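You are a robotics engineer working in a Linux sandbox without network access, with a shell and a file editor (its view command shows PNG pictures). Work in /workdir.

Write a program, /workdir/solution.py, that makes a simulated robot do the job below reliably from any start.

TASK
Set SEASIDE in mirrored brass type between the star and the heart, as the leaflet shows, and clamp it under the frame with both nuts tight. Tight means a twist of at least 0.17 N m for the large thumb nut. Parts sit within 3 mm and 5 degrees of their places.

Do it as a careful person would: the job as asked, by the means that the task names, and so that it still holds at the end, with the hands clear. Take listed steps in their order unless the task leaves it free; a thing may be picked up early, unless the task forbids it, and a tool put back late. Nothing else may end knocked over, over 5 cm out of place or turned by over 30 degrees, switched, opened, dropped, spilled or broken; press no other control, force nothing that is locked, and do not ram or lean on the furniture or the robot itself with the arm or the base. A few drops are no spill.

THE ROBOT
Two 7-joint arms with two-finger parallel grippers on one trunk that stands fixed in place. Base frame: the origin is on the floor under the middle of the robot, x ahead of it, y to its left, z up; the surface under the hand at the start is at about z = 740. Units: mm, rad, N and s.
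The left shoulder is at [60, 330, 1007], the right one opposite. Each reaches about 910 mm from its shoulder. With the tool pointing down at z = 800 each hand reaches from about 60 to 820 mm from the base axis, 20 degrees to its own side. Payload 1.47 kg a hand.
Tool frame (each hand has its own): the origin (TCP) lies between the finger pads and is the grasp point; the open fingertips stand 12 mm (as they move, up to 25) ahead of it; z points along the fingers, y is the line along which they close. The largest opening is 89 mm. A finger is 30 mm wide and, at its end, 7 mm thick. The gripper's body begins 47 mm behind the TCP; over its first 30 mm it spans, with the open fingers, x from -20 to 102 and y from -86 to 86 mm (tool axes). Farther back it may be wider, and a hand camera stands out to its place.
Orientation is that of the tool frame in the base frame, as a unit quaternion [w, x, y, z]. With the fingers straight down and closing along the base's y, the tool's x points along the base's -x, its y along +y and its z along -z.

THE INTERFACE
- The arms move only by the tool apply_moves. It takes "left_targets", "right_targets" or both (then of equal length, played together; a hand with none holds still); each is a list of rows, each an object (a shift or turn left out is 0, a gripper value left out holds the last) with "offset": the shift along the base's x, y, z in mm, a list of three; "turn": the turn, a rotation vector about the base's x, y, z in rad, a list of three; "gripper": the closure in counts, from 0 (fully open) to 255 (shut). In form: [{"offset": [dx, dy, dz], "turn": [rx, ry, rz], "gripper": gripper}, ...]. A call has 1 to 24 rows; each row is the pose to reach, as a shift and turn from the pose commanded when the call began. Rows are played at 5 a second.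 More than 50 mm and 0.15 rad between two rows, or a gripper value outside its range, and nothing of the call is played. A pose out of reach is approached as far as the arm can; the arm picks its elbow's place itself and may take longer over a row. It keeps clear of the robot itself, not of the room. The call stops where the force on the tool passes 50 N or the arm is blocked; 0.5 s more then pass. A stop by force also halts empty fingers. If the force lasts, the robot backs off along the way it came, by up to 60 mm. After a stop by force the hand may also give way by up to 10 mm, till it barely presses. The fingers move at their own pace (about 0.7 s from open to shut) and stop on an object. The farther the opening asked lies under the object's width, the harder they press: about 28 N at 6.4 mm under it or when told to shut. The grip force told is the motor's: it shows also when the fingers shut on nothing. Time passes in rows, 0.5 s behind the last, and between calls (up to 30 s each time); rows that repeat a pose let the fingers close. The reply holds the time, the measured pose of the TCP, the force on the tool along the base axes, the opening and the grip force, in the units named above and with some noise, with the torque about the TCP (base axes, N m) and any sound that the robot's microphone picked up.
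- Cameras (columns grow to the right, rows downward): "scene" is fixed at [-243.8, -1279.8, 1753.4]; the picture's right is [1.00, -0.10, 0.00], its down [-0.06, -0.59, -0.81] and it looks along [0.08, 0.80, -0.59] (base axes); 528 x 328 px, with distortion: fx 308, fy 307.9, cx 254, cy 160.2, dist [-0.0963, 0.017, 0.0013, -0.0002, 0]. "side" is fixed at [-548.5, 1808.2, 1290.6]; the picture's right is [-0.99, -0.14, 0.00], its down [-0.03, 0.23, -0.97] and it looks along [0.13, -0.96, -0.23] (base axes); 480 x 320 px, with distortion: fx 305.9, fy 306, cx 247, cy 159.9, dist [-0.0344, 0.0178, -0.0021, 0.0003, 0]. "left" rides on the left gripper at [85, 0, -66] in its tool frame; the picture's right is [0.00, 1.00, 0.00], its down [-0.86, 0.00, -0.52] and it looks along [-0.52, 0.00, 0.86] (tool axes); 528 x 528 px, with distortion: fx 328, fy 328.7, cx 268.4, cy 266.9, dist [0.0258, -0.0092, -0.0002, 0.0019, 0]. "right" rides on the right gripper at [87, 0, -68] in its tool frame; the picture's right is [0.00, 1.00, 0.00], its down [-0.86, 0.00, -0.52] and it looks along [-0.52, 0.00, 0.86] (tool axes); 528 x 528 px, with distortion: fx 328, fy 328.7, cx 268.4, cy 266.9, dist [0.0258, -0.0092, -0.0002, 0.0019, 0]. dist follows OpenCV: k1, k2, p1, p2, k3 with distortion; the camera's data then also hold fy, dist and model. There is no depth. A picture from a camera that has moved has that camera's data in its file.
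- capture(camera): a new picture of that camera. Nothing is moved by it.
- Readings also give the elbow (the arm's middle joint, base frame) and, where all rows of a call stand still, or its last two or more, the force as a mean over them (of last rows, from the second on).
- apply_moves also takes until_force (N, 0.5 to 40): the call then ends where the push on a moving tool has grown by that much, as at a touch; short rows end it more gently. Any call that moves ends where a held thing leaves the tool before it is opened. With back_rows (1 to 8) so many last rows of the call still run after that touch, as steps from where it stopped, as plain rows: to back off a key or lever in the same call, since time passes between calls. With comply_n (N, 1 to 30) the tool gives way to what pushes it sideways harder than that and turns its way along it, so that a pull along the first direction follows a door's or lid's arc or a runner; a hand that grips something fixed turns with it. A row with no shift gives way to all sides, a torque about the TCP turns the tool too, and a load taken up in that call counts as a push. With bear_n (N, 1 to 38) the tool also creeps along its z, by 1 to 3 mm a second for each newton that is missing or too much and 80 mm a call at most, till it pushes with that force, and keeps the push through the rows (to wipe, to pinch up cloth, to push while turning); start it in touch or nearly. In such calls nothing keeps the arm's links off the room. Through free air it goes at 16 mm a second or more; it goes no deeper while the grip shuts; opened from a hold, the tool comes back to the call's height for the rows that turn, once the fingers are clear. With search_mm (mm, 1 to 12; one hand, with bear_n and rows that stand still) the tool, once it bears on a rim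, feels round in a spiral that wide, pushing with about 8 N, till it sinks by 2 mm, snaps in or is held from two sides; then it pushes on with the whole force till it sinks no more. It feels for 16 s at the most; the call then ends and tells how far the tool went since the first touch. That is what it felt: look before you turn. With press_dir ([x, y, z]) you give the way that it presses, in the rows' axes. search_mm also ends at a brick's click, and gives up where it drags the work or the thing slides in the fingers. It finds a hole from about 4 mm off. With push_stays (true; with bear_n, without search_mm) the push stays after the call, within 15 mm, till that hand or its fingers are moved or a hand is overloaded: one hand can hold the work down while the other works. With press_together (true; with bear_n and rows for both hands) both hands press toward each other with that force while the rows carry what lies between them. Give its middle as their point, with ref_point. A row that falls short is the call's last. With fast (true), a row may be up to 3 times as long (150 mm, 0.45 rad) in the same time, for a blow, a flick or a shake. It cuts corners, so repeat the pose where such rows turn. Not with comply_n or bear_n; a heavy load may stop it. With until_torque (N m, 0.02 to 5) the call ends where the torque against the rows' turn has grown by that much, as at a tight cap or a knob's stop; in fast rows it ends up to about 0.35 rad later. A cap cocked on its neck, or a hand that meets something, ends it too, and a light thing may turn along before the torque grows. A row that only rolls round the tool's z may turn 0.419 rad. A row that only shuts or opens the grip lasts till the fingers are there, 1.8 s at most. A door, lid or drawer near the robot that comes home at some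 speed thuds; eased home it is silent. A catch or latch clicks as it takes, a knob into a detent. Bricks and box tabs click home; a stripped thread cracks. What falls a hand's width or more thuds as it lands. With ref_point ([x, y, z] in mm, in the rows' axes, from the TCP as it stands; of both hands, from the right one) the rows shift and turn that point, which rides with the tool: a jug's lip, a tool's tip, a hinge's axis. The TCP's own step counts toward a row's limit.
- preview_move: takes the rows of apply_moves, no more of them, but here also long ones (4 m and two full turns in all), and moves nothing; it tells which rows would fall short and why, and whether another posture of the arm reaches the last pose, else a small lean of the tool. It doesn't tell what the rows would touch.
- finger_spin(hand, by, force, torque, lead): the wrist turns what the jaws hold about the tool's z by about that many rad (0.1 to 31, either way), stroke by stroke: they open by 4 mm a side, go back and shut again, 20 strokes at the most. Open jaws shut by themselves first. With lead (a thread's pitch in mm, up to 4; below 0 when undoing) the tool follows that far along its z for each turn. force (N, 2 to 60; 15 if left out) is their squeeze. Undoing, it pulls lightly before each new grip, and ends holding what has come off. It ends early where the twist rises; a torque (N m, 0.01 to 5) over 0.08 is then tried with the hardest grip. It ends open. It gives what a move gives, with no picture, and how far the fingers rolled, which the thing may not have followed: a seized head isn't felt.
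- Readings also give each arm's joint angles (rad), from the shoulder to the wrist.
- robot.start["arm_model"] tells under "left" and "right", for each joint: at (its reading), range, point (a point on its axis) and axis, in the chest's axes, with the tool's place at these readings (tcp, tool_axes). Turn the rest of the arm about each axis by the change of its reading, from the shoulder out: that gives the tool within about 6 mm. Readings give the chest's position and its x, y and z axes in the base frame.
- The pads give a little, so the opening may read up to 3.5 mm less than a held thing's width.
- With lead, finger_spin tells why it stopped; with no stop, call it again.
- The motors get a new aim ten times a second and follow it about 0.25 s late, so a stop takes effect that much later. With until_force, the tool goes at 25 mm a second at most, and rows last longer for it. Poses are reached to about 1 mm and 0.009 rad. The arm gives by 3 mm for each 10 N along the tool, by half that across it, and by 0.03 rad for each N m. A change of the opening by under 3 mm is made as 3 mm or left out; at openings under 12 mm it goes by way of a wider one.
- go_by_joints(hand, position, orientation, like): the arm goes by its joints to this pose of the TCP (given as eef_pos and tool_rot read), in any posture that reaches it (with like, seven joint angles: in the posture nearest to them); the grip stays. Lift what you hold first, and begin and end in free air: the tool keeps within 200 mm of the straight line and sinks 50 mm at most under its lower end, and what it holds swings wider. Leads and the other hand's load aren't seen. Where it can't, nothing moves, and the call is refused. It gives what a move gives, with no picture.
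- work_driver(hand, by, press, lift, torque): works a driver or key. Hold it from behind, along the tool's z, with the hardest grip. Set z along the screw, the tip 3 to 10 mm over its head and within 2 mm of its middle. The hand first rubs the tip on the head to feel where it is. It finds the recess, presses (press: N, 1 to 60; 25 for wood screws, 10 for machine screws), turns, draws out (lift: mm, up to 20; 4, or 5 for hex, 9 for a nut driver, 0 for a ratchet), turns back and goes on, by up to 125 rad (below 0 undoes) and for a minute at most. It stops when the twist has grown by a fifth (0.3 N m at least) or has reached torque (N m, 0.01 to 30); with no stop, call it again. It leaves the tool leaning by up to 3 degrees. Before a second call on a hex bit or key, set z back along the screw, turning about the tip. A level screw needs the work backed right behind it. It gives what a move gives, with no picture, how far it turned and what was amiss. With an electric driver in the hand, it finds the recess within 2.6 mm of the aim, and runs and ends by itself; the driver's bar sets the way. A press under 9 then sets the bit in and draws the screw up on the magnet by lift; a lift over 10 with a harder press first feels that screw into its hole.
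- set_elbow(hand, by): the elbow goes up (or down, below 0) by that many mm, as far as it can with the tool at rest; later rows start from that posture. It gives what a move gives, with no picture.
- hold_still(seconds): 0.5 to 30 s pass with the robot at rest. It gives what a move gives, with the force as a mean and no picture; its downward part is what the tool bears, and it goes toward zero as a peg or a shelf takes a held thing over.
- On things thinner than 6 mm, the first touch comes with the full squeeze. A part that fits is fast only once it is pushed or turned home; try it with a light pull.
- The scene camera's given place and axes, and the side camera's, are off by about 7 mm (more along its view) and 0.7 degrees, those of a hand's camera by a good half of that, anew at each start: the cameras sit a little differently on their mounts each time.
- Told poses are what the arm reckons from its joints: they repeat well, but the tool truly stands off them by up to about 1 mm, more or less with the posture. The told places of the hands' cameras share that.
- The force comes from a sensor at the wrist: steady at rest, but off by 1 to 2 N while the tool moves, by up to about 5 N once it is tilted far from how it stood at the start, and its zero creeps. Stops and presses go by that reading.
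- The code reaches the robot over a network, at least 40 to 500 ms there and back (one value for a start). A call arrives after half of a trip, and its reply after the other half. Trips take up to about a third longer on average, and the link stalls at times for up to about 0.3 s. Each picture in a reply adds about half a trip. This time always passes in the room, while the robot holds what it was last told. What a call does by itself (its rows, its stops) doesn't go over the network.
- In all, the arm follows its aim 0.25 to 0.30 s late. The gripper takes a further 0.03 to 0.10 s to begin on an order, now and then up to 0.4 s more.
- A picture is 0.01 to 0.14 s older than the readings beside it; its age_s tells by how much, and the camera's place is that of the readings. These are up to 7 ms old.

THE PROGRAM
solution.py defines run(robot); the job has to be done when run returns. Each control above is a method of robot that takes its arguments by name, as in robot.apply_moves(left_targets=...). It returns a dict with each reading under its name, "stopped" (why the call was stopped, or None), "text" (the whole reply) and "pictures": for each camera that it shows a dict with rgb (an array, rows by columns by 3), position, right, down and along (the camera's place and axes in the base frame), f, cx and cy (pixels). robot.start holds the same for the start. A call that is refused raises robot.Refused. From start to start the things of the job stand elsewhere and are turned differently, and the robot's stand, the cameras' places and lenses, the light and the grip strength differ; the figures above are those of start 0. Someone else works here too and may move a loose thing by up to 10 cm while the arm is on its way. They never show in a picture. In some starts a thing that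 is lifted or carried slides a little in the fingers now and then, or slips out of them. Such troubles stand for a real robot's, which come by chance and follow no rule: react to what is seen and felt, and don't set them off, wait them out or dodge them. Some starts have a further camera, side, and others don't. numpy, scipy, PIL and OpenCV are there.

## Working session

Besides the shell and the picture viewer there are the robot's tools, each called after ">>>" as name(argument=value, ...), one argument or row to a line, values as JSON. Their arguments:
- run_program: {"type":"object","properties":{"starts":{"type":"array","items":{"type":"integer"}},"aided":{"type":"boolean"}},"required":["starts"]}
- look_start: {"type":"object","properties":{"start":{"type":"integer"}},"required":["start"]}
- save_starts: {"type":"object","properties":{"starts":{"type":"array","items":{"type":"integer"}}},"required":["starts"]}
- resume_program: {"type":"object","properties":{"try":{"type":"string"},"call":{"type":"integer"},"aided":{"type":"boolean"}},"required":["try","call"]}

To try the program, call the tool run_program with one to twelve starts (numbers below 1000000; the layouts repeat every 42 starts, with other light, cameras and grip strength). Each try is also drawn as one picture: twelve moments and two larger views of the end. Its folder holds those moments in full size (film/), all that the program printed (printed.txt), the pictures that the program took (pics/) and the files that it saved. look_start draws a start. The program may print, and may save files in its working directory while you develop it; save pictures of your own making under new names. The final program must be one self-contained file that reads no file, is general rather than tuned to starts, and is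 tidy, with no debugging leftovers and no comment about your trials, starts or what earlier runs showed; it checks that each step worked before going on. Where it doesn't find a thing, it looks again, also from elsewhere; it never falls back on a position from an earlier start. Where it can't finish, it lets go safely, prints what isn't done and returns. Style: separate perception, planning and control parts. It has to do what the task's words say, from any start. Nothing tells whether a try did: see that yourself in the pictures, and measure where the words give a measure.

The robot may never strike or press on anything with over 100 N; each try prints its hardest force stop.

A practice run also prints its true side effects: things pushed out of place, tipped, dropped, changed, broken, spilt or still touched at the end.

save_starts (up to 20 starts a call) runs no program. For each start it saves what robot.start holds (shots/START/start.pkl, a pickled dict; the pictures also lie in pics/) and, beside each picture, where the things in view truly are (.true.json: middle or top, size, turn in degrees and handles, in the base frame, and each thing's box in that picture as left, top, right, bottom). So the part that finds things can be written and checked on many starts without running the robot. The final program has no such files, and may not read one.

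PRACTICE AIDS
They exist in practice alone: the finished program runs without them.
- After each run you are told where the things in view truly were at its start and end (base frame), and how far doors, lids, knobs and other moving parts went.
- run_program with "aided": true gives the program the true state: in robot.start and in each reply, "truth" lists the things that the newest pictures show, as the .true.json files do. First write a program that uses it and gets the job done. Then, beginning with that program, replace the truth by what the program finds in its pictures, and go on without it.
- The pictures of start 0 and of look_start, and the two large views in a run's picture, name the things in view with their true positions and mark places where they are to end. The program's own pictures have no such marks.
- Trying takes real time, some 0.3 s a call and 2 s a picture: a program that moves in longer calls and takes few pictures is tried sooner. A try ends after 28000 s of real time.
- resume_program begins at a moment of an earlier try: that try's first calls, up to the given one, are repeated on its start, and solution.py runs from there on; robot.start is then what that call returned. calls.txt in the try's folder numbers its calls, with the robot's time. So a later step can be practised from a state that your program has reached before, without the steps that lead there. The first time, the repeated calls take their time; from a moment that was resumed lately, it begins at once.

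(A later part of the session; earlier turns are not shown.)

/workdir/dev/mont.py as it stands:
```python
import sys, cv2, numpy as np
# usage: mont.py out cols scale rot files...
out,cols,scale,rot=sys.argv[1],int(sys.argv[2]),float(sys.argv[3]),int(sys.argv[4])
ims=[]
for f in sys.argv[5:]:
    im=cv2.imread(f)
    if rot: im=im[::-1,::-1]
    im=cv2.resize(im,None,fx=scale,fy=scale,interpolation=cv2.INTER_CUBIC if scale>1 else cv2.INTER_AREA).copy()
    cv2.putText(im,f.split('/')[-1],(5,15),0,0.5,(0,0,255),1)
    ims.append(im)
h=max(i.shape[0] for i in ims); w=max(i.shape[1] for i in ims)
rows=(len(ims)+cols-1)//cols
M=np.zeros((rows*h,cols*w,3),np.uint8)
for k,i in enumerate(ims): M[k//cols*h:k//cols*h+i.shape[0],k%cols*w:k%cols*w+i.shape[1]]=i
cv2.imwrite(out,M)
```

View /tmp/a.png

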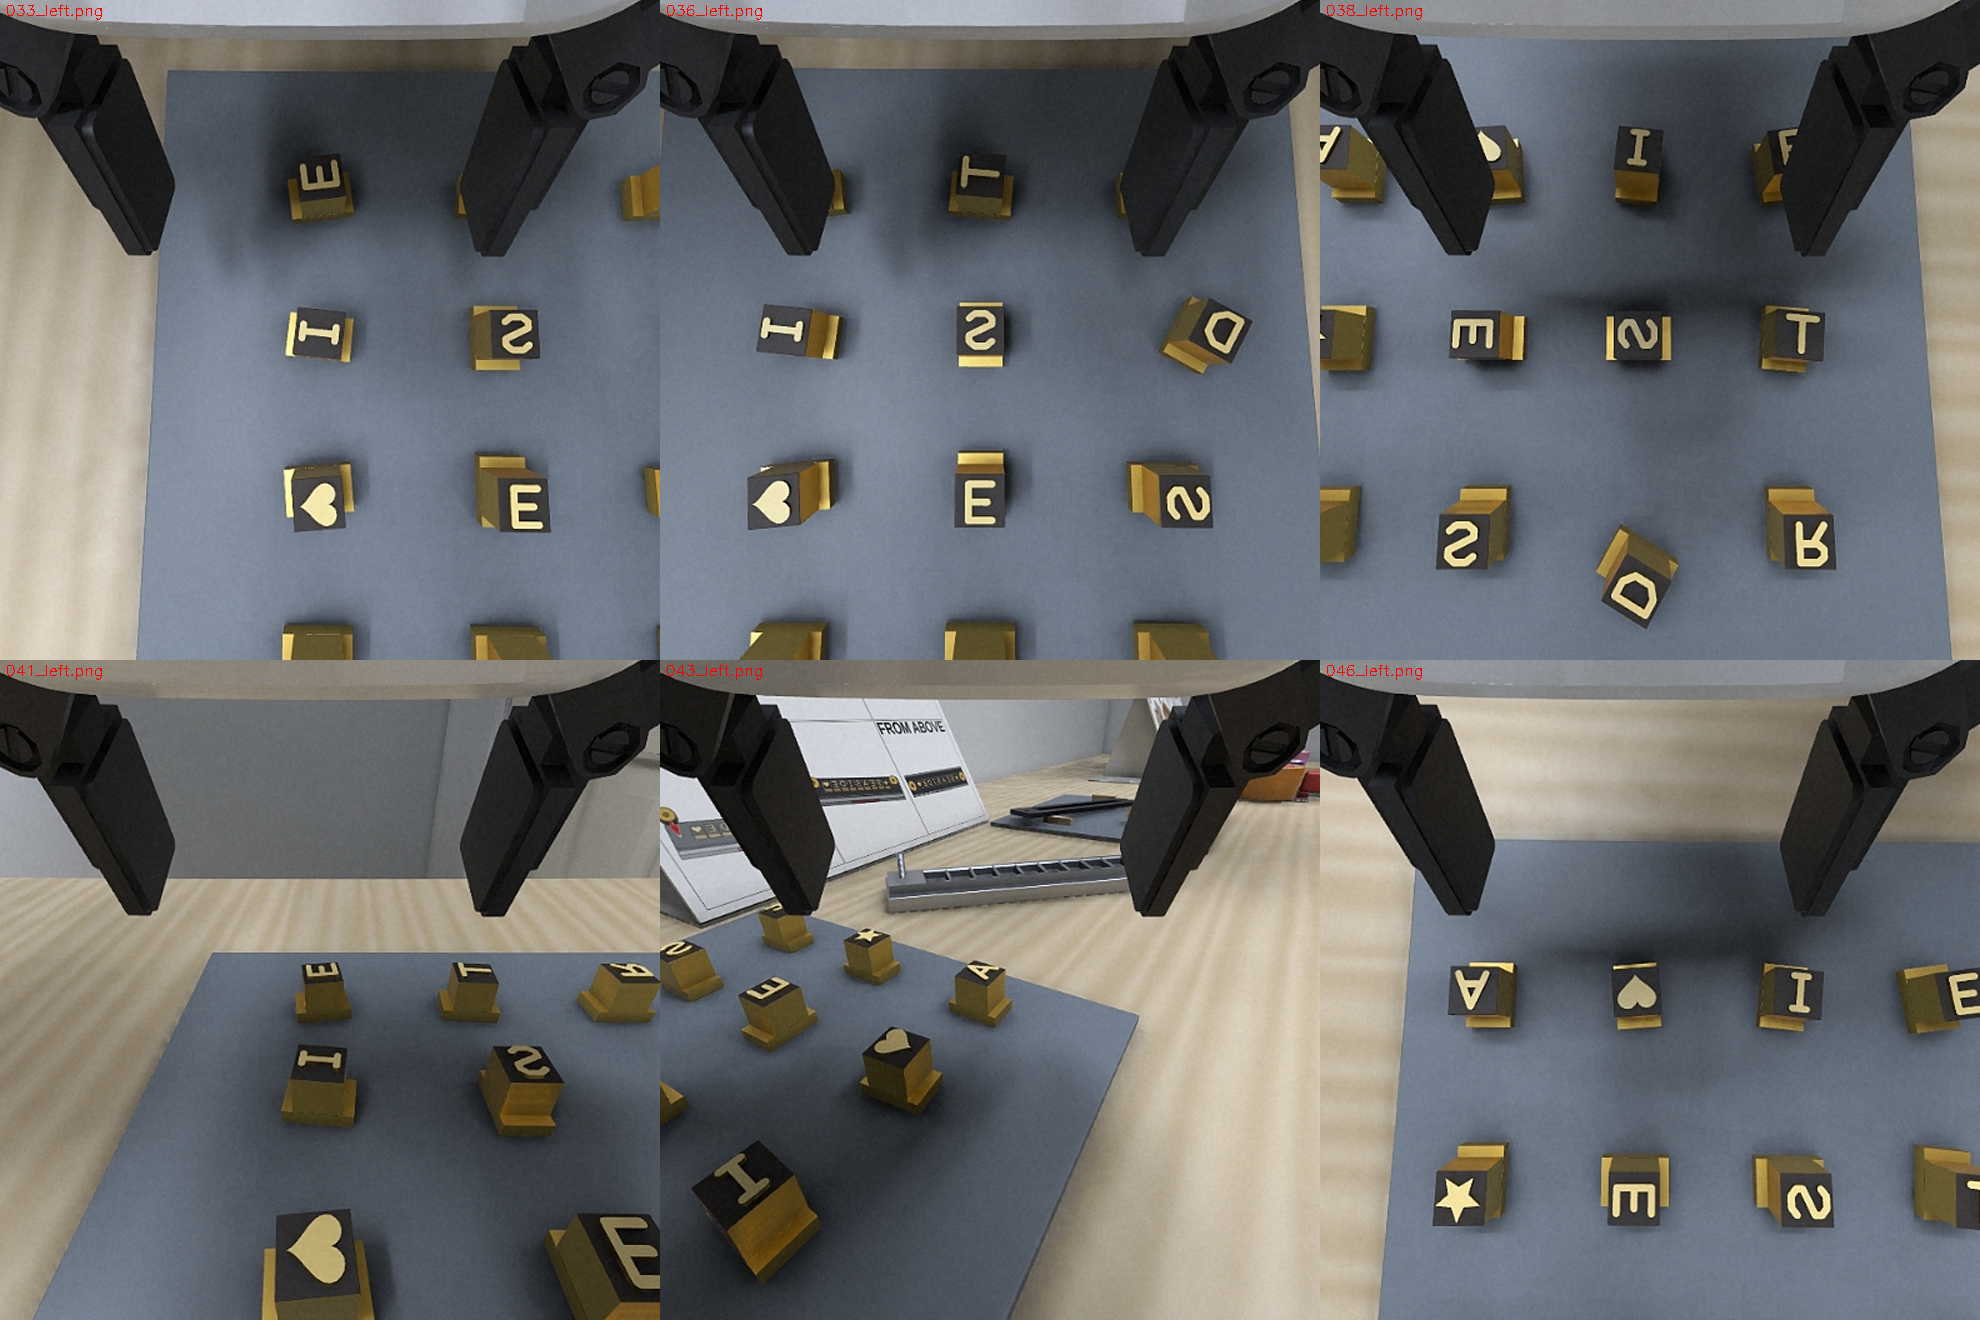

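```bash
cd /workdir; P=runs/006_start0/pics; python3 dev/mont.py /tmp/a.png 3 1.25 1 $P/055_right.png $P/057_right.png $P/062_right.png $P/066_right.png $P/069_right.png $P/076_right.png; python3 dev/mont.py /tmp/b.png 3 1.25 1 $P/081_right.png $P/083_right.png $P/086_right.png $P/091_right.png $P/113_right.png $P/117_right.png
```

```text
(no output)
```

View /tmp/a.png

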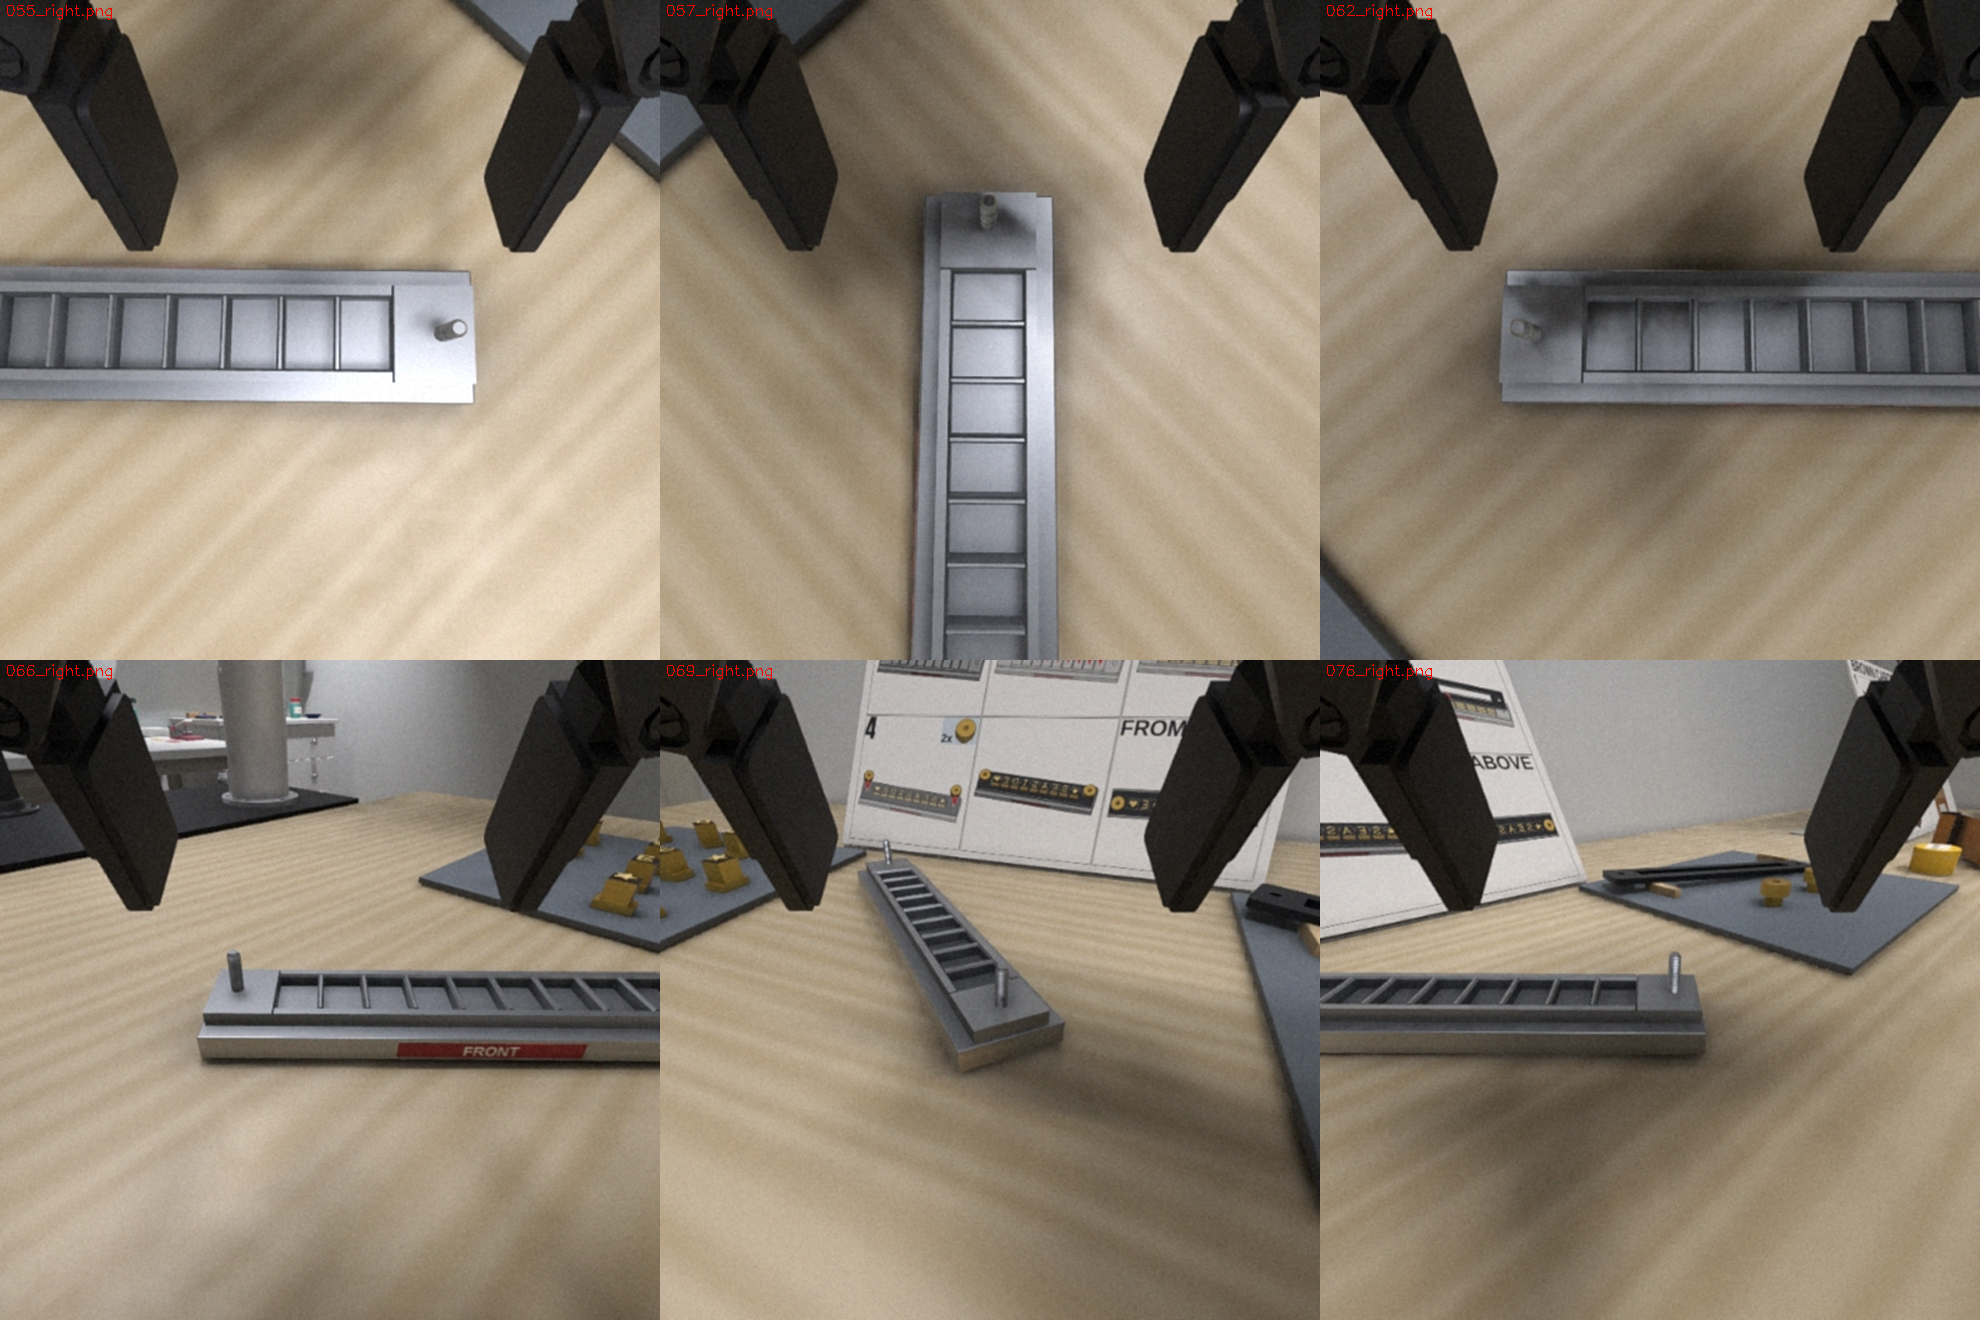

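View /tmp/b.png

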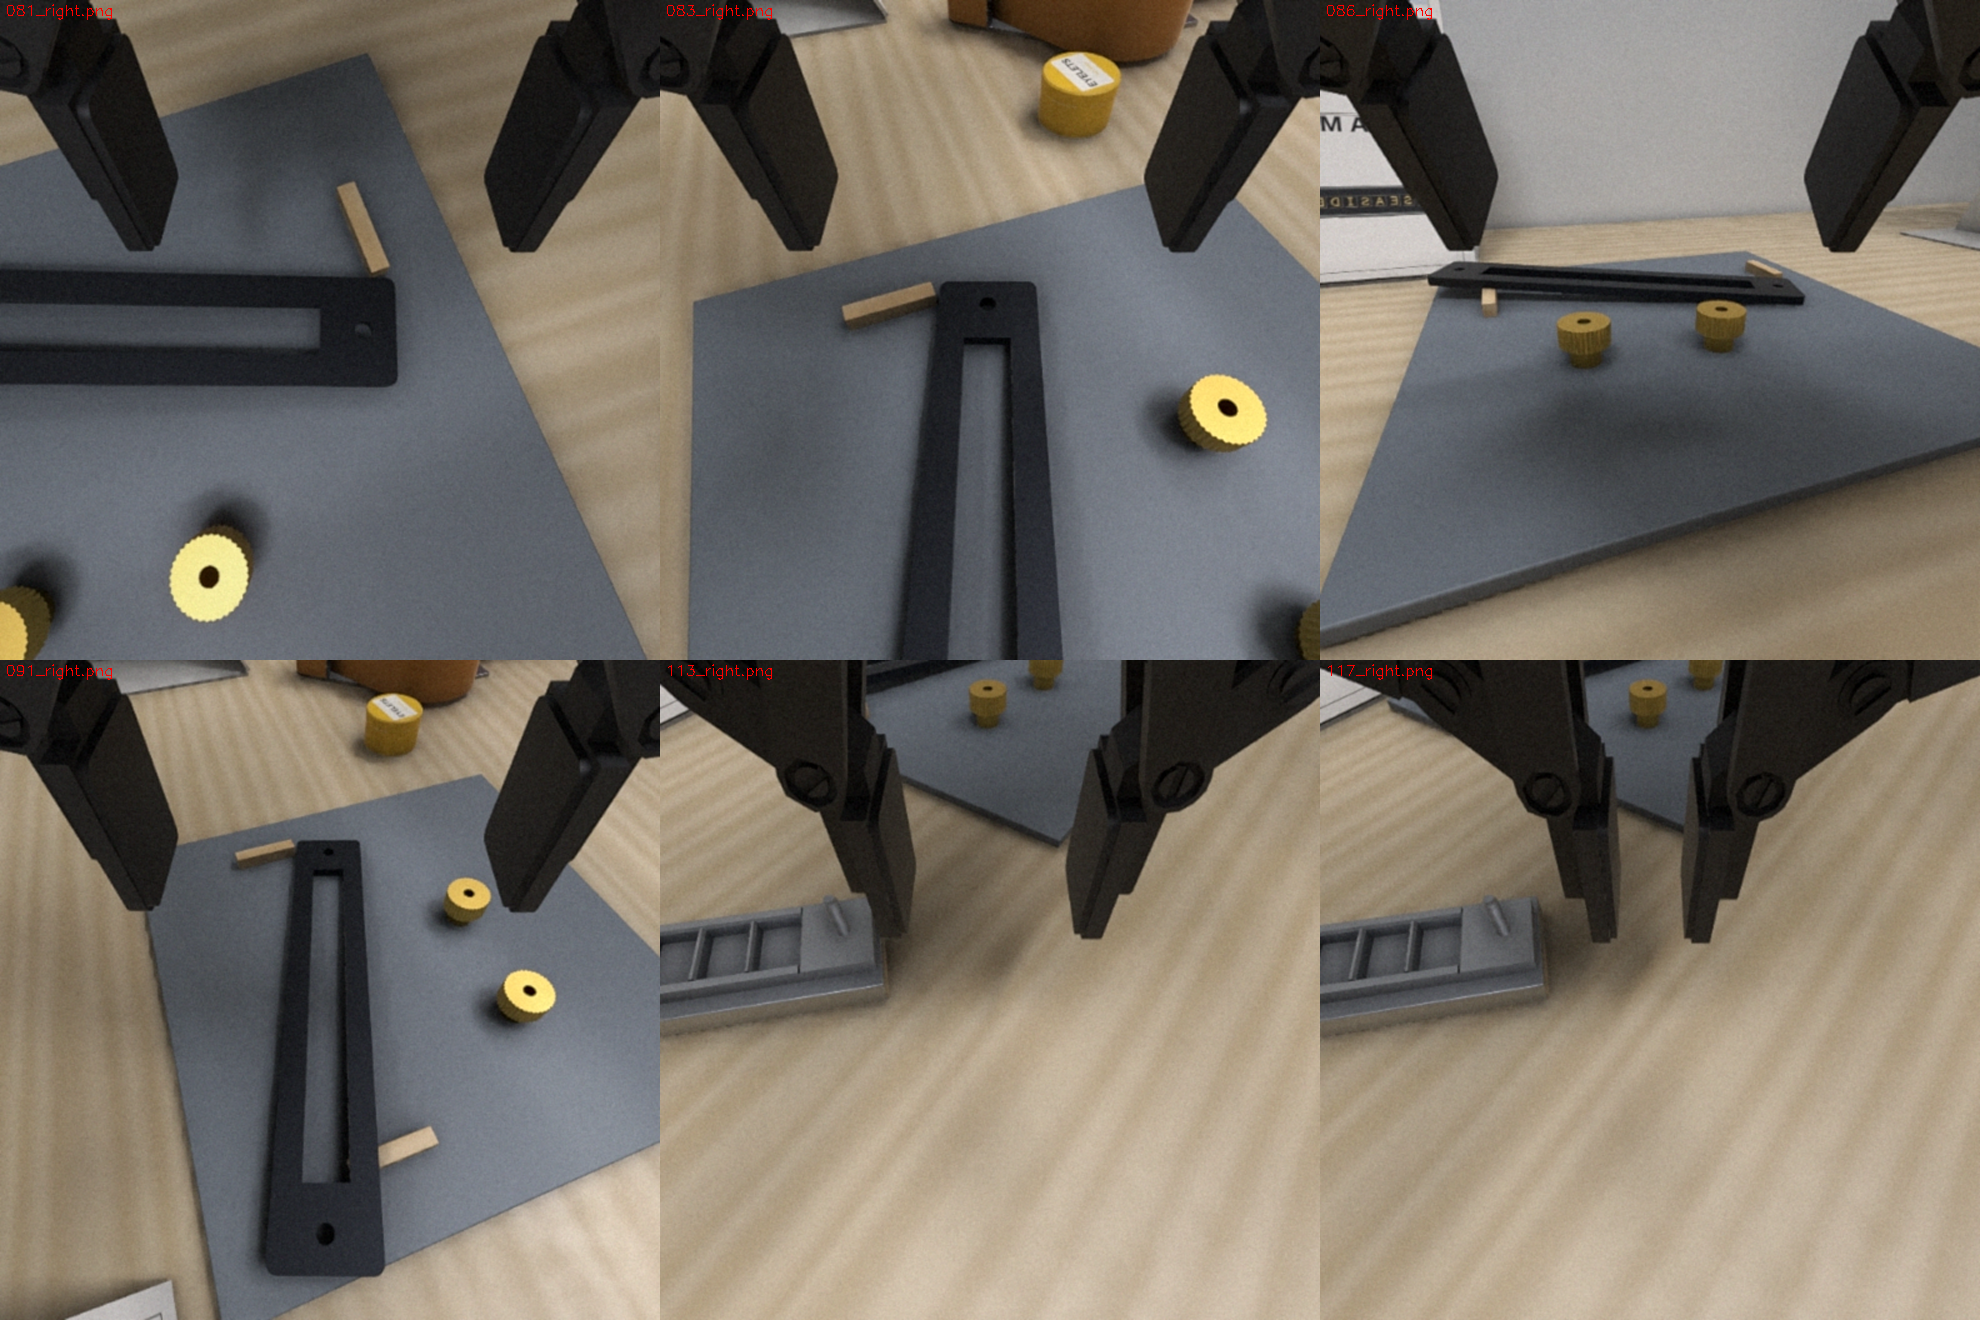

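```bash
cd /workdir && cat > dev/vis.py <<'E'
import numpy as np, cv2, pickle
from scipy.spatial.transform import Rotation as Ro
from scipy.optimize import least_squares
np.set_printoptions(precision=2,suppress=True,linewidth=200)
def rot(v): return cv2.Rodrigues(np.asarray(v,float))[0]
def rz(a): return rot([0,0,a])
def q2R(q): return Ro.from_quat([*q[1:],q[0]]).as_matrix()
class View:
    def __init__(s,pic,m=None):
        s.pic=pic; s.rgb=pic['rgb']; s.img=s.rgb.astype(np.float32)
        s.R0=Ro.from_matrix(np.array([pic['right'],pic['down'],pic['along']]).T).as_matrix(); s.p0=np.array(pic['position'],float)
        s.set(np.zeros(6) if m is None else m)
    def set(s,m):
        m=np.r_[m,np.zeros(10-len(m))]; s.m=m; pic=s.pic
        s.p=s.p0+s.R0@m[:3]; s.R=s.R0@rot(np.radians(m[3:6]))
        s.fx=pic['f']*(1+m[6]/100); s.fy=pic['fy']*(1+m[6]/100); s.cx=pic['cx']+m[7]; s.cy=pic['cy']+m[8]; s.d=np.array(pic['dist'],float); s.d[0]+=m[9]/100
        return s
    def project(s,P):
        c=(np.asarray(P,float)-s.p)@s.R; z=np.maximum(c[...,2],1e-3)
        x,y=np.clip(c[...,0]/z,-1.5,1.5),np.clip(c[...,1]/z,-1.5,1.5); r=x*x+y*y; k1,k2,p1,p2,k3=s.d
        g=1+r*(k1+r*(k2+r*k3))
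        return np.stack([s.fx*(x*g+2*p1*x*y+p2*(r+2*x*x))+s.cx, s.fy*(y*g+p1*(r+2*y*y)+2*p2*x*y)+s.cy],-1)
    def rays(s,uv):
        K=np.array([[s.fx,0,s.cx],[0,s.fy,s.cy],[0,0,1]])
        n=cv2.undistortPoints(np.asarray(uv,float).reshape(-1,1,2),K,s.d).reshape(-1,2)
        return np.c_[n,np.ones(len(n))]@s.R.T
    def plane(s,uv,z):
        r=s.rays(uv); return s.p+r*((z-s.p[2])/r[:,2])[:,None]
    def sample(s,P,img=None,inter=cv2.INTER_LINEAR):
        uv=s.project(P).astype(np.float32)
        return cv2.remap(s.img if img is None else img,uv[...,0],uv[...,1],inter)
def grid(c,yaw,w,h,res):
    u=np.arange(-w/2,w/2+1e-6,res); v=np.arange(h/2,-h/2-1e-6,-res); U,V=np.meshgrid(u,v)
    return np.stack([U,V,0*U],-1)@rz(yaw).T+np.asarray(c,float)
TY0=[('star',612,218,-90),('S',684,278,90),('E',540,398,-82),('A',540,218,-90),('S',612,338,0),('I',540,338,-96),('D',700,338,-30),('E',612,278,180),('heart',540,278,-85),('T',612,398,85),('R',684,398,-90),('F',684,218,-90)]
E
cat > dev/cal1.py <<'E'
from vis import *
L=pickle.load(open('/workdir/runs/006_start0/log.pkl','rb'))
LV=[(View(r['pictures']['left']),r['state']) for r in L if 'left' in r['pictures']]
for v,st in LV[::3]:
    R=q2R(st['left_tool_rot']); print(R.T@(v.p-st['left_eef_pos']),np.round((R.T@v.R).ravel(),4),v.pic['age_s'])
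V=[v for v,_ in LV]
def gray(v): return v.img[...,:2].mean(-1)
# templates from a near vertical view, centred on the dark face
ref=V[5]; res=0.25
obs=[]
T=[]
for n,x,y,a in TY0:
    T.append(ref.sample(grid([x,y,772],np.radians(a),30,30,res)))
cv2.imwrite('/tmp/a.png',np.hstack(T)[...,::-1])
E
cd dev; python3 cal1.py
```

```text
[ 85.16   0.05 -65.77] [ 0.   -0.86 -0.52  1.   -0.    0.   -0.   -0.52  0.86] 0.026
[ 85.17  -0.39 -66.35] [ 0.   -0.86 -0.52  1.    0.   -0.    0.   -0.52  0.86] 0.047
[ 85.55   0.32 -65.81] [-0.   -0.86 -0.52  1.   -0.   -0.    0.   -0.52  0.86] 0.051
[ 85.14  -0.   -66.11] [ 0.   -0.86 -0.52  1.    0.    0.   -0.   -0.52  0.86] 0.031
[ 85.73  -0.53 -66.56] [ 0.   -0.86 -0.52  1.    0.   -0.    0.   -0.52  0.86] 0.025
[ 85.79  -0.1  -65.63] [-0.   -0.86 -0.52  1.    0.   -0.    0.   -0.52  0.86] 0.03
[ 85.68   0.41 -65.35] [ 0.   -0.85 -0.52  1.    0.   -0.    0.   -0.52  0.85] 0.038[ WARN:0@0.577] global loadsave.cpp:1063 imwrite_ Unsupported depth image for selected encoder is fallbacked to CV_8U.
```

View /tmp/a.png

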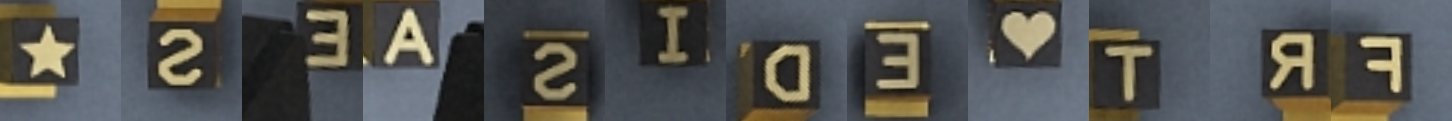

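```bash
cd /workdir/dev && cat > t1.py <<'E'
from vis import *
L=pickle.load(open('/workdir/runs/006_start0/log.pkl','rb'))
for r in L:
    h=list(r['pictures'])[0]; v=View(r['pictures'][h]); st=r['state']
    R=q2R(st[h+'_tool_rot']); Rc=np.array([[0,-0.856,-0.517],[1,0,0],[0,-0.517,0.856]])
    Rt=v.R@Rc.T
    print(h,R.T@(v.p-st[h+'_eef_pos']),Rt.T@(v.p-st[h+'_eef_pos']),Ro.from_matrix(R.T@Rt).as_rotvec()*57.3,v.pic['age_s'])
E
python3 t1.py | awk 'NR%2==1 || NR>38'
```

```text
left [ 85.16   0.05 -65.77] [ 85.22   0.16 -65.7 ] [-0.08  0.05 -0.02] 0.026
left [ 85.01  -0.83 -65.92] [ 84.9   -0.63 -66.06] [-0.01 -0.09 -0.12] 0.047
left [ 85.87   0.17 -66.17] [ 85.88  -0.06 -66.16] [0.06 0.01 0.11] 0.021
left [ 85.55   0.32 -65.81] [ 85.62   0.14 -65.73] [0.   0.06 0.11] 0.051
left [ 85.25   0.99 -65.82] [ 85.3    0.56 -65.77] [0.1  0.04 0.21] 0.045
left [ 85.37   0.36 -66.3 ] [ 85.42   0.39 -66.23] [ 0.02  0.04 -0.03] 0.026
left [ 85.73  -0.53 -66.56] [ 85.62  -0.53 -66.72] [ 0.01 -0.1  -0.01] 0.025
left [ 85.2   -0.16 -66.1 ] [ 85.12  -0.26 -66.19] [ 0.07 -0.06  0.01] 0.042
left [ 85.56  -0.77 -65.75] [ 85.47  -0.53 -65.89] [-0.1  -0.09 -0.09] 0.04
left [ 85.68   0.41 -65.35] [ 85.51   0.36 -65.58] [ 0.07 -0.15 -0.01] 0.038
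right [ 85.59  -0.23 -67.6 ] [ 85.73  -0.28 -67.42] [-0.09  0.12  0.11] 0.044
right [ 86.18   0.56 -67.36] [ 86.25   0.4  -67.27] [0.06 0.06 0.06] 0.036
right [ 86.11  -0.16 -67.16] [ 85.92  -0.14 -67.4 ] [ 0.08 -0.16 -0.08] 0.02
right [ 86.48   0.1  -66.99] [ 86.34   0.2  -67.17] [ 0.01 -0.12 -0.07] 0.021
right [ 86.84   0.31 -67.09] [ 86.89   0.35 -67.02] [-0.09  0.04  0.04] 0.033
right [ 86.35  -0.46 -67.33] [ 86.45  -0.35 -67.2 ] [-0.1   0.09  0.  ] 0.037
right [ 86.46  -1.   -66.83] [ 86.54  -0.94 -66.73] [-0.05  0.07  0.  ] 0.049
right [ 86.78  -0.21 -67.39] [ 86.88  -0.13 -67.26] [-0.15  0.08  0.07] 0.033
right [ 86.22   0.25 -66.95] [ 86.3    0.05 -66.86] [0.15 0.06 0.01] 0.04
right [ 86.03  -0.2  -67.38] [ 86.23  -0.07 -67.13] [-0.08  0.17 -0.02] 0.03
right [ 86.17  -0.46 -67.62] [ 86.34  -0.36 -67.41] [-0.05  0.14 -0.02] 0.028
right [ 86.25  -0.4  -67.62] [ 86.42  -0.31 -67.4 ] [-0.05  0.14 -0.02] 0.026
right [ 86.17  -0.46 -67.62] [ 86.34  -0.36 -67.41] [-0.05  0.14 -0.02] 0.047
right [ 86.17  -0.46 -67.62] [ 86.34  -0.36 -67.41] [-0.05  0.14 -0.02] 0.035
right [ 86.25  -0.4  -67.62] [ 86.42  -0.31 -67.4 ] [-0.05  0.14 -0.02] 0.046
right [ 86.17  -0.46 -67.62] [ 86.34  -0.36 -67.41] [-0.05  0.14 -0.02] 0.02
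```

```bash
cd /workdir/dev && cat > cal1.py <<'E'
from vis import *
L=pickle.load(open('/workdir/runs/006_start0/log.pkl','rb'))
LV=[(View(r['pictures']['left']),r['state']) for r in L if 'left' in r['pictures']]
V=[v for v,_ in LV]
for v in V: v.g=v.img[...,1].copy()
res=0.25
def best(v,c,a,T,rng,z=772):
    I=v.sample(grid([c[0],c[1],z],a,16+2*rng,16+2*rng,res),v.g)
    S=cv2.matchTemplate(I,T,cv2.TM_CCOEFF_NORMED); i,j=np.unravel_index(S.argmax(),S.shape)
    if not(0<i<len(S)-1 and 0<j<len(S)-1): return None,0
    di=0.5*(S[i-1,j]-S[i+1,j])/(S[i-1,j]-2*S[i,j]+S[i+1,j]); dj=0.5*(S[i,j-1]-S[i,j+1])/(S[i,j-1]-2*S[i,j]+S[i,j+1])
    return np.array([c[0],c[1],z])+rz(a)@np.array([(j+dj)*res-rng,rng-(i+di)*res,0]),S[i,j]
off={'star':(-3.0,1.5),'S':(2.2,0),'A':(-3,6.5),'I':(4,6),'D':(3,-3.6),'heart':(0,6.5),'T':(-6,-3.5),'R':(6,-0.7),'F':(-1.8,-1.5),'E':(-2.6,0)}
offs=[off[n] for n,*_ in TY0]; offs[4]=(2.7,-3.2)
Ts={}
for (n,x,y,a),o in zip(TY0,offs):
    if n=='E' and a!=180: continue
    a=np.radians(a); c=np.array([x,y,772])+rz(a)@np.array([*o,0])
    Ts[n]=V[5].sample(grid(c,a,16,16,res),V[5].g)
X=np.array([[x,y,772.] for _,x,y,_ in TY0]); m=np.zeros(10)
for it,rng in enumerate((10,2,1.5,1.5)):
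    obs=[]
    for i,v in enumerate(V):
        v.set(m)
        for k,(n,_,_,a) in enumerate(TY0):
            P,s=best(v,X[k],np.radians(a),Ts[n],rng,X[k,2])
            if s>(0.8 if it==0 else 0.85):
                uv=v.project(P)
                if uv.min()>20 and uv.max()<508: obs.append((i,k,*uv))
    obs=np.array(obs); I=obs[:,0].astype(int); K=obs[:,1].astype(int)
    def resid(x,nm,per=False):
        mm=x[:nm]; XX=x[nm:nm+36].reshape(12,3); out=np.zeros((len(obs),2))
        for i,v in enumerate(V):
            v.set(mm)
            if per:
                d=x[nm+36+6*i:nm+42+6*i]; v.p=v.p+d[:3]; v.R=rot(np.radians(d[3:]))@v.R
            out[I==i]=v.project(XX[K[I==i]])-obs[I==i,2:]
        o=out.ravel()
        if per: o=np.r_[o,(x[nm+36:].reshape(-1,6)*[1,1,1,5,5,5]).ravel()*0.1]
        return o
    s=least_squares(resid,np.r_[m[:6],X.ravel()],args=(6,),loss='soft_l1',f_scale=0.5)
    m=np.r_[s.x[:6],0,0,0,0]; X=s.x[6:].reshape(12,3); print(len(obs),'rms',np.sqrt(np.mean(s.fun**2)),m[:6])
    if it==2:  # rebuild templates from averages
        pass
print(X-np.array([[x,y,772.] for _,x,y,_ in TY0]))
s=least_squares(resid,np.r_[m,X.ravel()],args=(10,),loss='soft_l1',f_scale=0.5); print('intr rms',np.sqrt(np.mean(s.fun**2)),s.x[:10], s.x[10:46].reshape(12,3)[:,2].mean())
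s=least_squares(resid,np.r_[s.x,np.zeros(6*len(V))],args=(10,True),loss='soft_l1',f_scale=0.5); print('per rms',np.sqrt(np.mean(s.fun[:2*len(obs)]**2)),s.x[:10],s.x[10:46].reshape(12,3)[:,2].mean())
d=s.x[46:].reshape(-1,6)
Rc=np.array([[0,-0.856,-0.517],[1,0,0],[0,-0.517,0.856]])
for i,(v,st) in enumerate(LV):
    Rt=v.R0@Rc.T; print(i,(I==i).sum(),d[i],'tcp-cam',np.array(st['left_eef_pos'])+Rt@[85.4,0,-66]-v.p0)
pickle.dump((s.x,obs),open('cal1.pkl','wb'))
E
python3 cal1.py
```

```text
183 rms 0.331950639906752 [ -3.13   0.16 -11.98  -0.54   0.37  -0.19]
186 rms 0.3261682683974418 [ -3.2    0.14 -11.89  -0.54   0.39  -0.19]
186 rms 0.3268176914014082 [ -3.2    0.14 -11.89  -0.54   0.39  -0.19]
186 rms 0.3266076724893231 [ -3.2    0.14 -11.89  -0.54   0.39  -0.19]
[[ 0.38  0.21 -0.52]
 [ 1.68  0.47 -0.31]
 [ 0.99  0.65 -0.23]
 [ 1.57 -0.32 -0.6 ]
 [ 1.06 -0.02 -0.43]
 [ 0.18 -1.74 -0.29]
 [ 3.22 -1.15 -0.19]
 [ 1.06  0.27 -0.45]
 [ 1.4   0.38 -0.58]
 [ 0.84 -0.29 -0.17]
 [ 0.8  -0.   -0.03]
 [ 1.13 -0.54 -0.57]]
intr rms 0.3196412358612285 [ -3.31   0.11 -11.85  -0.49   0.27  -0.18  -0.02  -0.89  -0.33   0.06] 771.6441263433017
per rms 0.03284902218147023 [ -2.72  -0.02 -11.65  -0.45   0.2   -0.17  -0.12  -0.36  -0.71   0.08] 771.5929409710052
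0 12 [ 0.   -0.02  0.05  0.01  0.03 -0.02] tcp-cam [-0.09 -0.22  0.3 ]
1 12 [-0.12 -0.17 -0.18 -0.01  0.    0.01] tcp-cam [-0.5  -0.11 -0.03]
2 11 [-0.11 -0.31 -0.37  0.    0.03 -0.03] tcp-cam [-0.63 -0.5  -0.06]
3 12 [-0.   -0.22 -0.33 -0.02  0.04  0.01] tcp-cam [-0.08 -0.41 -0.4 ]
4 12 [-0.07 -0.13  0.17 -0.04  0.   -0.  ] tcp-cam [-0.47 -0.06 -0.16]
5 12 [-0.19  0.07 -0.08  0.    0.01  0.01] tcp-cam [-0.62 -0.2   0.23]
6 12 [ 0.05 -0.03  0.4  -0.03 -0.03  0.01] tcp-cam [-0.25 -0.07  0.28]
7 12 [ 0.06 -0.12  0.25 -0.03  0.01  0.01] tcp-cam [-0.52 -0.21  0.35]
8 11 [-0.03 -0.04 -0.04 -0.02 -0.    0.06] tcp-cam [-0.55 -0.    0.26]
9 12 [ 0.19 -0.1   0.04  0.01  0.    0.02] tcp-cam [-0.24 -0.01  0.02]
10 11 [ 0.05 -0.03 -0.01 -0.03 -0.02 -0.  ] tcp-cam [-0.33 -0.22 -0.22]
11 11 [-0.04 -0.23  0.23  0.   -0.04 -0.01] tcp-cam [-0.61 -0.26  0.13]
12 12 [-0.09  0.06 -0.25 -0.01  0.02  0.03] tcp-cam [-0.53  0.45 -0.59]
13 5 [-0.04 -0.04  0.29 -0.02 -0.07 -0.01] tcp-cam [-0.45 -0.85  0.28]
14 7 [ 0.12  0.1   0.05 -0.01 -0.04 -0.05] tcp-cam [-0.26 -0.33 -0.06]
15 7 [ 0.07  0.33 -0.27 -0.01  0.04  0.02] tcp-cam [-0.48 -0.31  0.15]
16 6 [ 0.1   0.25  0.16 -0.07  0.01  0.03] tcp-cam [-0.53  0.01  0.13]
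17 3 [ 0.07  0.31  0.23 -0.01  0.02 -0.01] tcp-cam [-0.31 -0.09  0.5 ]
18 6 [-0.03  0.33 -0.35  0.05 -0.02  0.03] tcp-cam [-0.28  0.35  0.34]
```

```bash
cd /workdir/dev && cat > t2.py <<'E'
from vis import *
import re
L=pickle.load(open('/workdir/runs/006_start0/log.pkl','rb'))
LV=[(View(r['pictures']['left']),r['state']) for r in L if 'left' in r['pictures']]
x,obs=pickle.load(open('cal1.pkl','rb')); d=x[46:].reshape(-1,6)
cmd=[np.array([float(a) for a in re.search(r'\[(.*?)\]',l).group(1).split()]) for l in open('/workdir/runs/006_start0/printed.txt') if l.startswith('goj left')]
sp=[(25,0),(60,0),(90,0),(130,0),(180,0),(180,25),(230,0),(270,0),(270,25),(315,0),(315,25),(90,25),(90,-20),(90,25),(90,25),(180,25),(90,-25),(-60,-25),(180,25)]
DOWN=np.diag([-1.,1,-1])
A=[];B=[];C=[];RR=[];RC=[]
for i,(v,st) in enumerate(LV):
    v.set(x[:10]); p=v.p+d[i,:3]; R=rot(np.radians(d[i,3:]))@v.R
    Rc=rz(np.radians(sp[i][0]))@rot([0,np.radians(sp[i][1]),0])@DOWN
    RR.append(R); RC.append(Rc)
    A.append(p-cmd[i]); B.append(p-st['left_eef_pos']); C.append(p-v.p0)
RR=np.array(RR)
for n,Z in (('cmd',A),('tcp',B),('cam',C)):
    Z=np.array(Z); M=np.concatenate([np.c_[R,np.eye(3)] for R in RR]); s=np.linalg.lstsq(M,Z.ravel(),rcond=None)[0]; r=(M@s-Z.ravel()).reshape(-1,3); print(n,s,r.std(0))
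    if n=='cmd': rc=r
    if n=='tcp': rt=r
    if n=='cam': rk=r
print(np.corrcoef([rc.ravel(),rt.ravel(),rk.ravel()]), ((rc+rt+rk)/3).std(0))
E=Ro.from_matrix([Rc.T@R for R,Rc in zip(RR,RC)]); print(np.degrees((E*E.mean().inv()).as_rotvec()).std(0))
E
python3 t2.py
```

```text
cmd [  -2.26  -38.   -112.68    0.47    0.18   -0.16] [0.26 0.42 0.26]
tcp [  -2.21  -37.9  -112.96    0.44    0.14   -0.47] [0.17 0.23 0.26]
cam [ -2.68   0.07 -11.67   0.    -0.    -0.01] [0.09 0.19 0.23]
[[1.   0.25 0.14]
 [0.25 1.   0.34]
 [0.14 0.34 1.  ]] [0.1  0.23 0.16]
[0.18 0.11 0.1 ]
```

```bash
cd /workdir/dev && cat > t3.py <<'E'
from vis import *
L=pickle.load(open('/workdir/runs/006_start0/log.pkl','rb'))
LV=[View(r['pictures']['left']) for r in L if 'left' in r['pictures']]
M=np.median([v.img for v in LV],0)
g=(np.clip(M/140,0,1)**0.7*255).astype(np.uint8)
a=g[315:505,0:170]; b=g[315:505,358:528]
o=cv2.resize(np.hstack([a,b]),None,fx=5.5,fy=5.5,interpolation=cv2.INTER_CUBIC)
for u in range(0,340,10):
    cv2.putText(o,str(u if u<170 else u+188),(int((u+.5)*5.5)-12,12),0,0.35,(255,0,0),1); cv2.line(o,(int((u+.5)*5.5),14),(int((u+.5)*5.5),22),(255,0,0))
for w in range(5,190,10):
    cv2.putText(o,str(w+315),(905,int((w+.5)*5.5)+4),0,0.35,(255,0,0),1); cv2.line(o,(890,int((w+.5)*5.5)),(900,int((w+.5)*5.5)),(255,0,0))
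x,obs=pickle.load(open('cal1.pkl','rb'))
v=LV[0].set(x[:6]); Rc=Ro.from_matrix(np.array([[0,-0.856,-0.517],[1,0,0],[0,-0.517,0.856]])).as_matrix()
v.p=np.array([85.4,0,-66])+Rc@x[:3]; v.R=Rc@rot(np.radians(x[3:6])); print(v.p)
for s in (-1,1):
  for P in ([15,s*44.45,12],[-15,s*44.45,12],[15,s*51.45,12],[15,s*44.45,-20],[-15,s*44.45,-20]):
    u,w=v.project(P); print(P,u,w); u=u if u<200 else u-188
    cv2.circle(o,(int((u+.5)*5.5),int((w-315+.5)*5.5)),3,(0,255,0),-1)
cv2.imwrite('/tmp/a.png',o[...,::-1])
E
python3 t3.py
```

```text
[ 91.44  -2.72 -75.96]
[15, -44.45, 12] 147.6564571166906 321.1969954437825
[-15, -44.45, 12] 161.75767553234854 379.3271654827557
[15, -51.45, 12] 127.49003407341672 321.1925824675874
[15, -44.45, -20] 109.67774916602133 401.7423070611715
[-15, -44.45, -20] 133.20849288809706 463.5595930686438
[15, 44.45, 12] 402.3682643846181 321.9938966492561
[-15, 44.45, 12] 386.0961207353315 380.0583105366328
[15, 51.45, 12] 422.6419012717949 322.11362507418596
[15, 44.45, -20] 445.1915768975813 402.883199660264
[-15, 44.45, -20] 418.26141311904485 464.5412588846952
```

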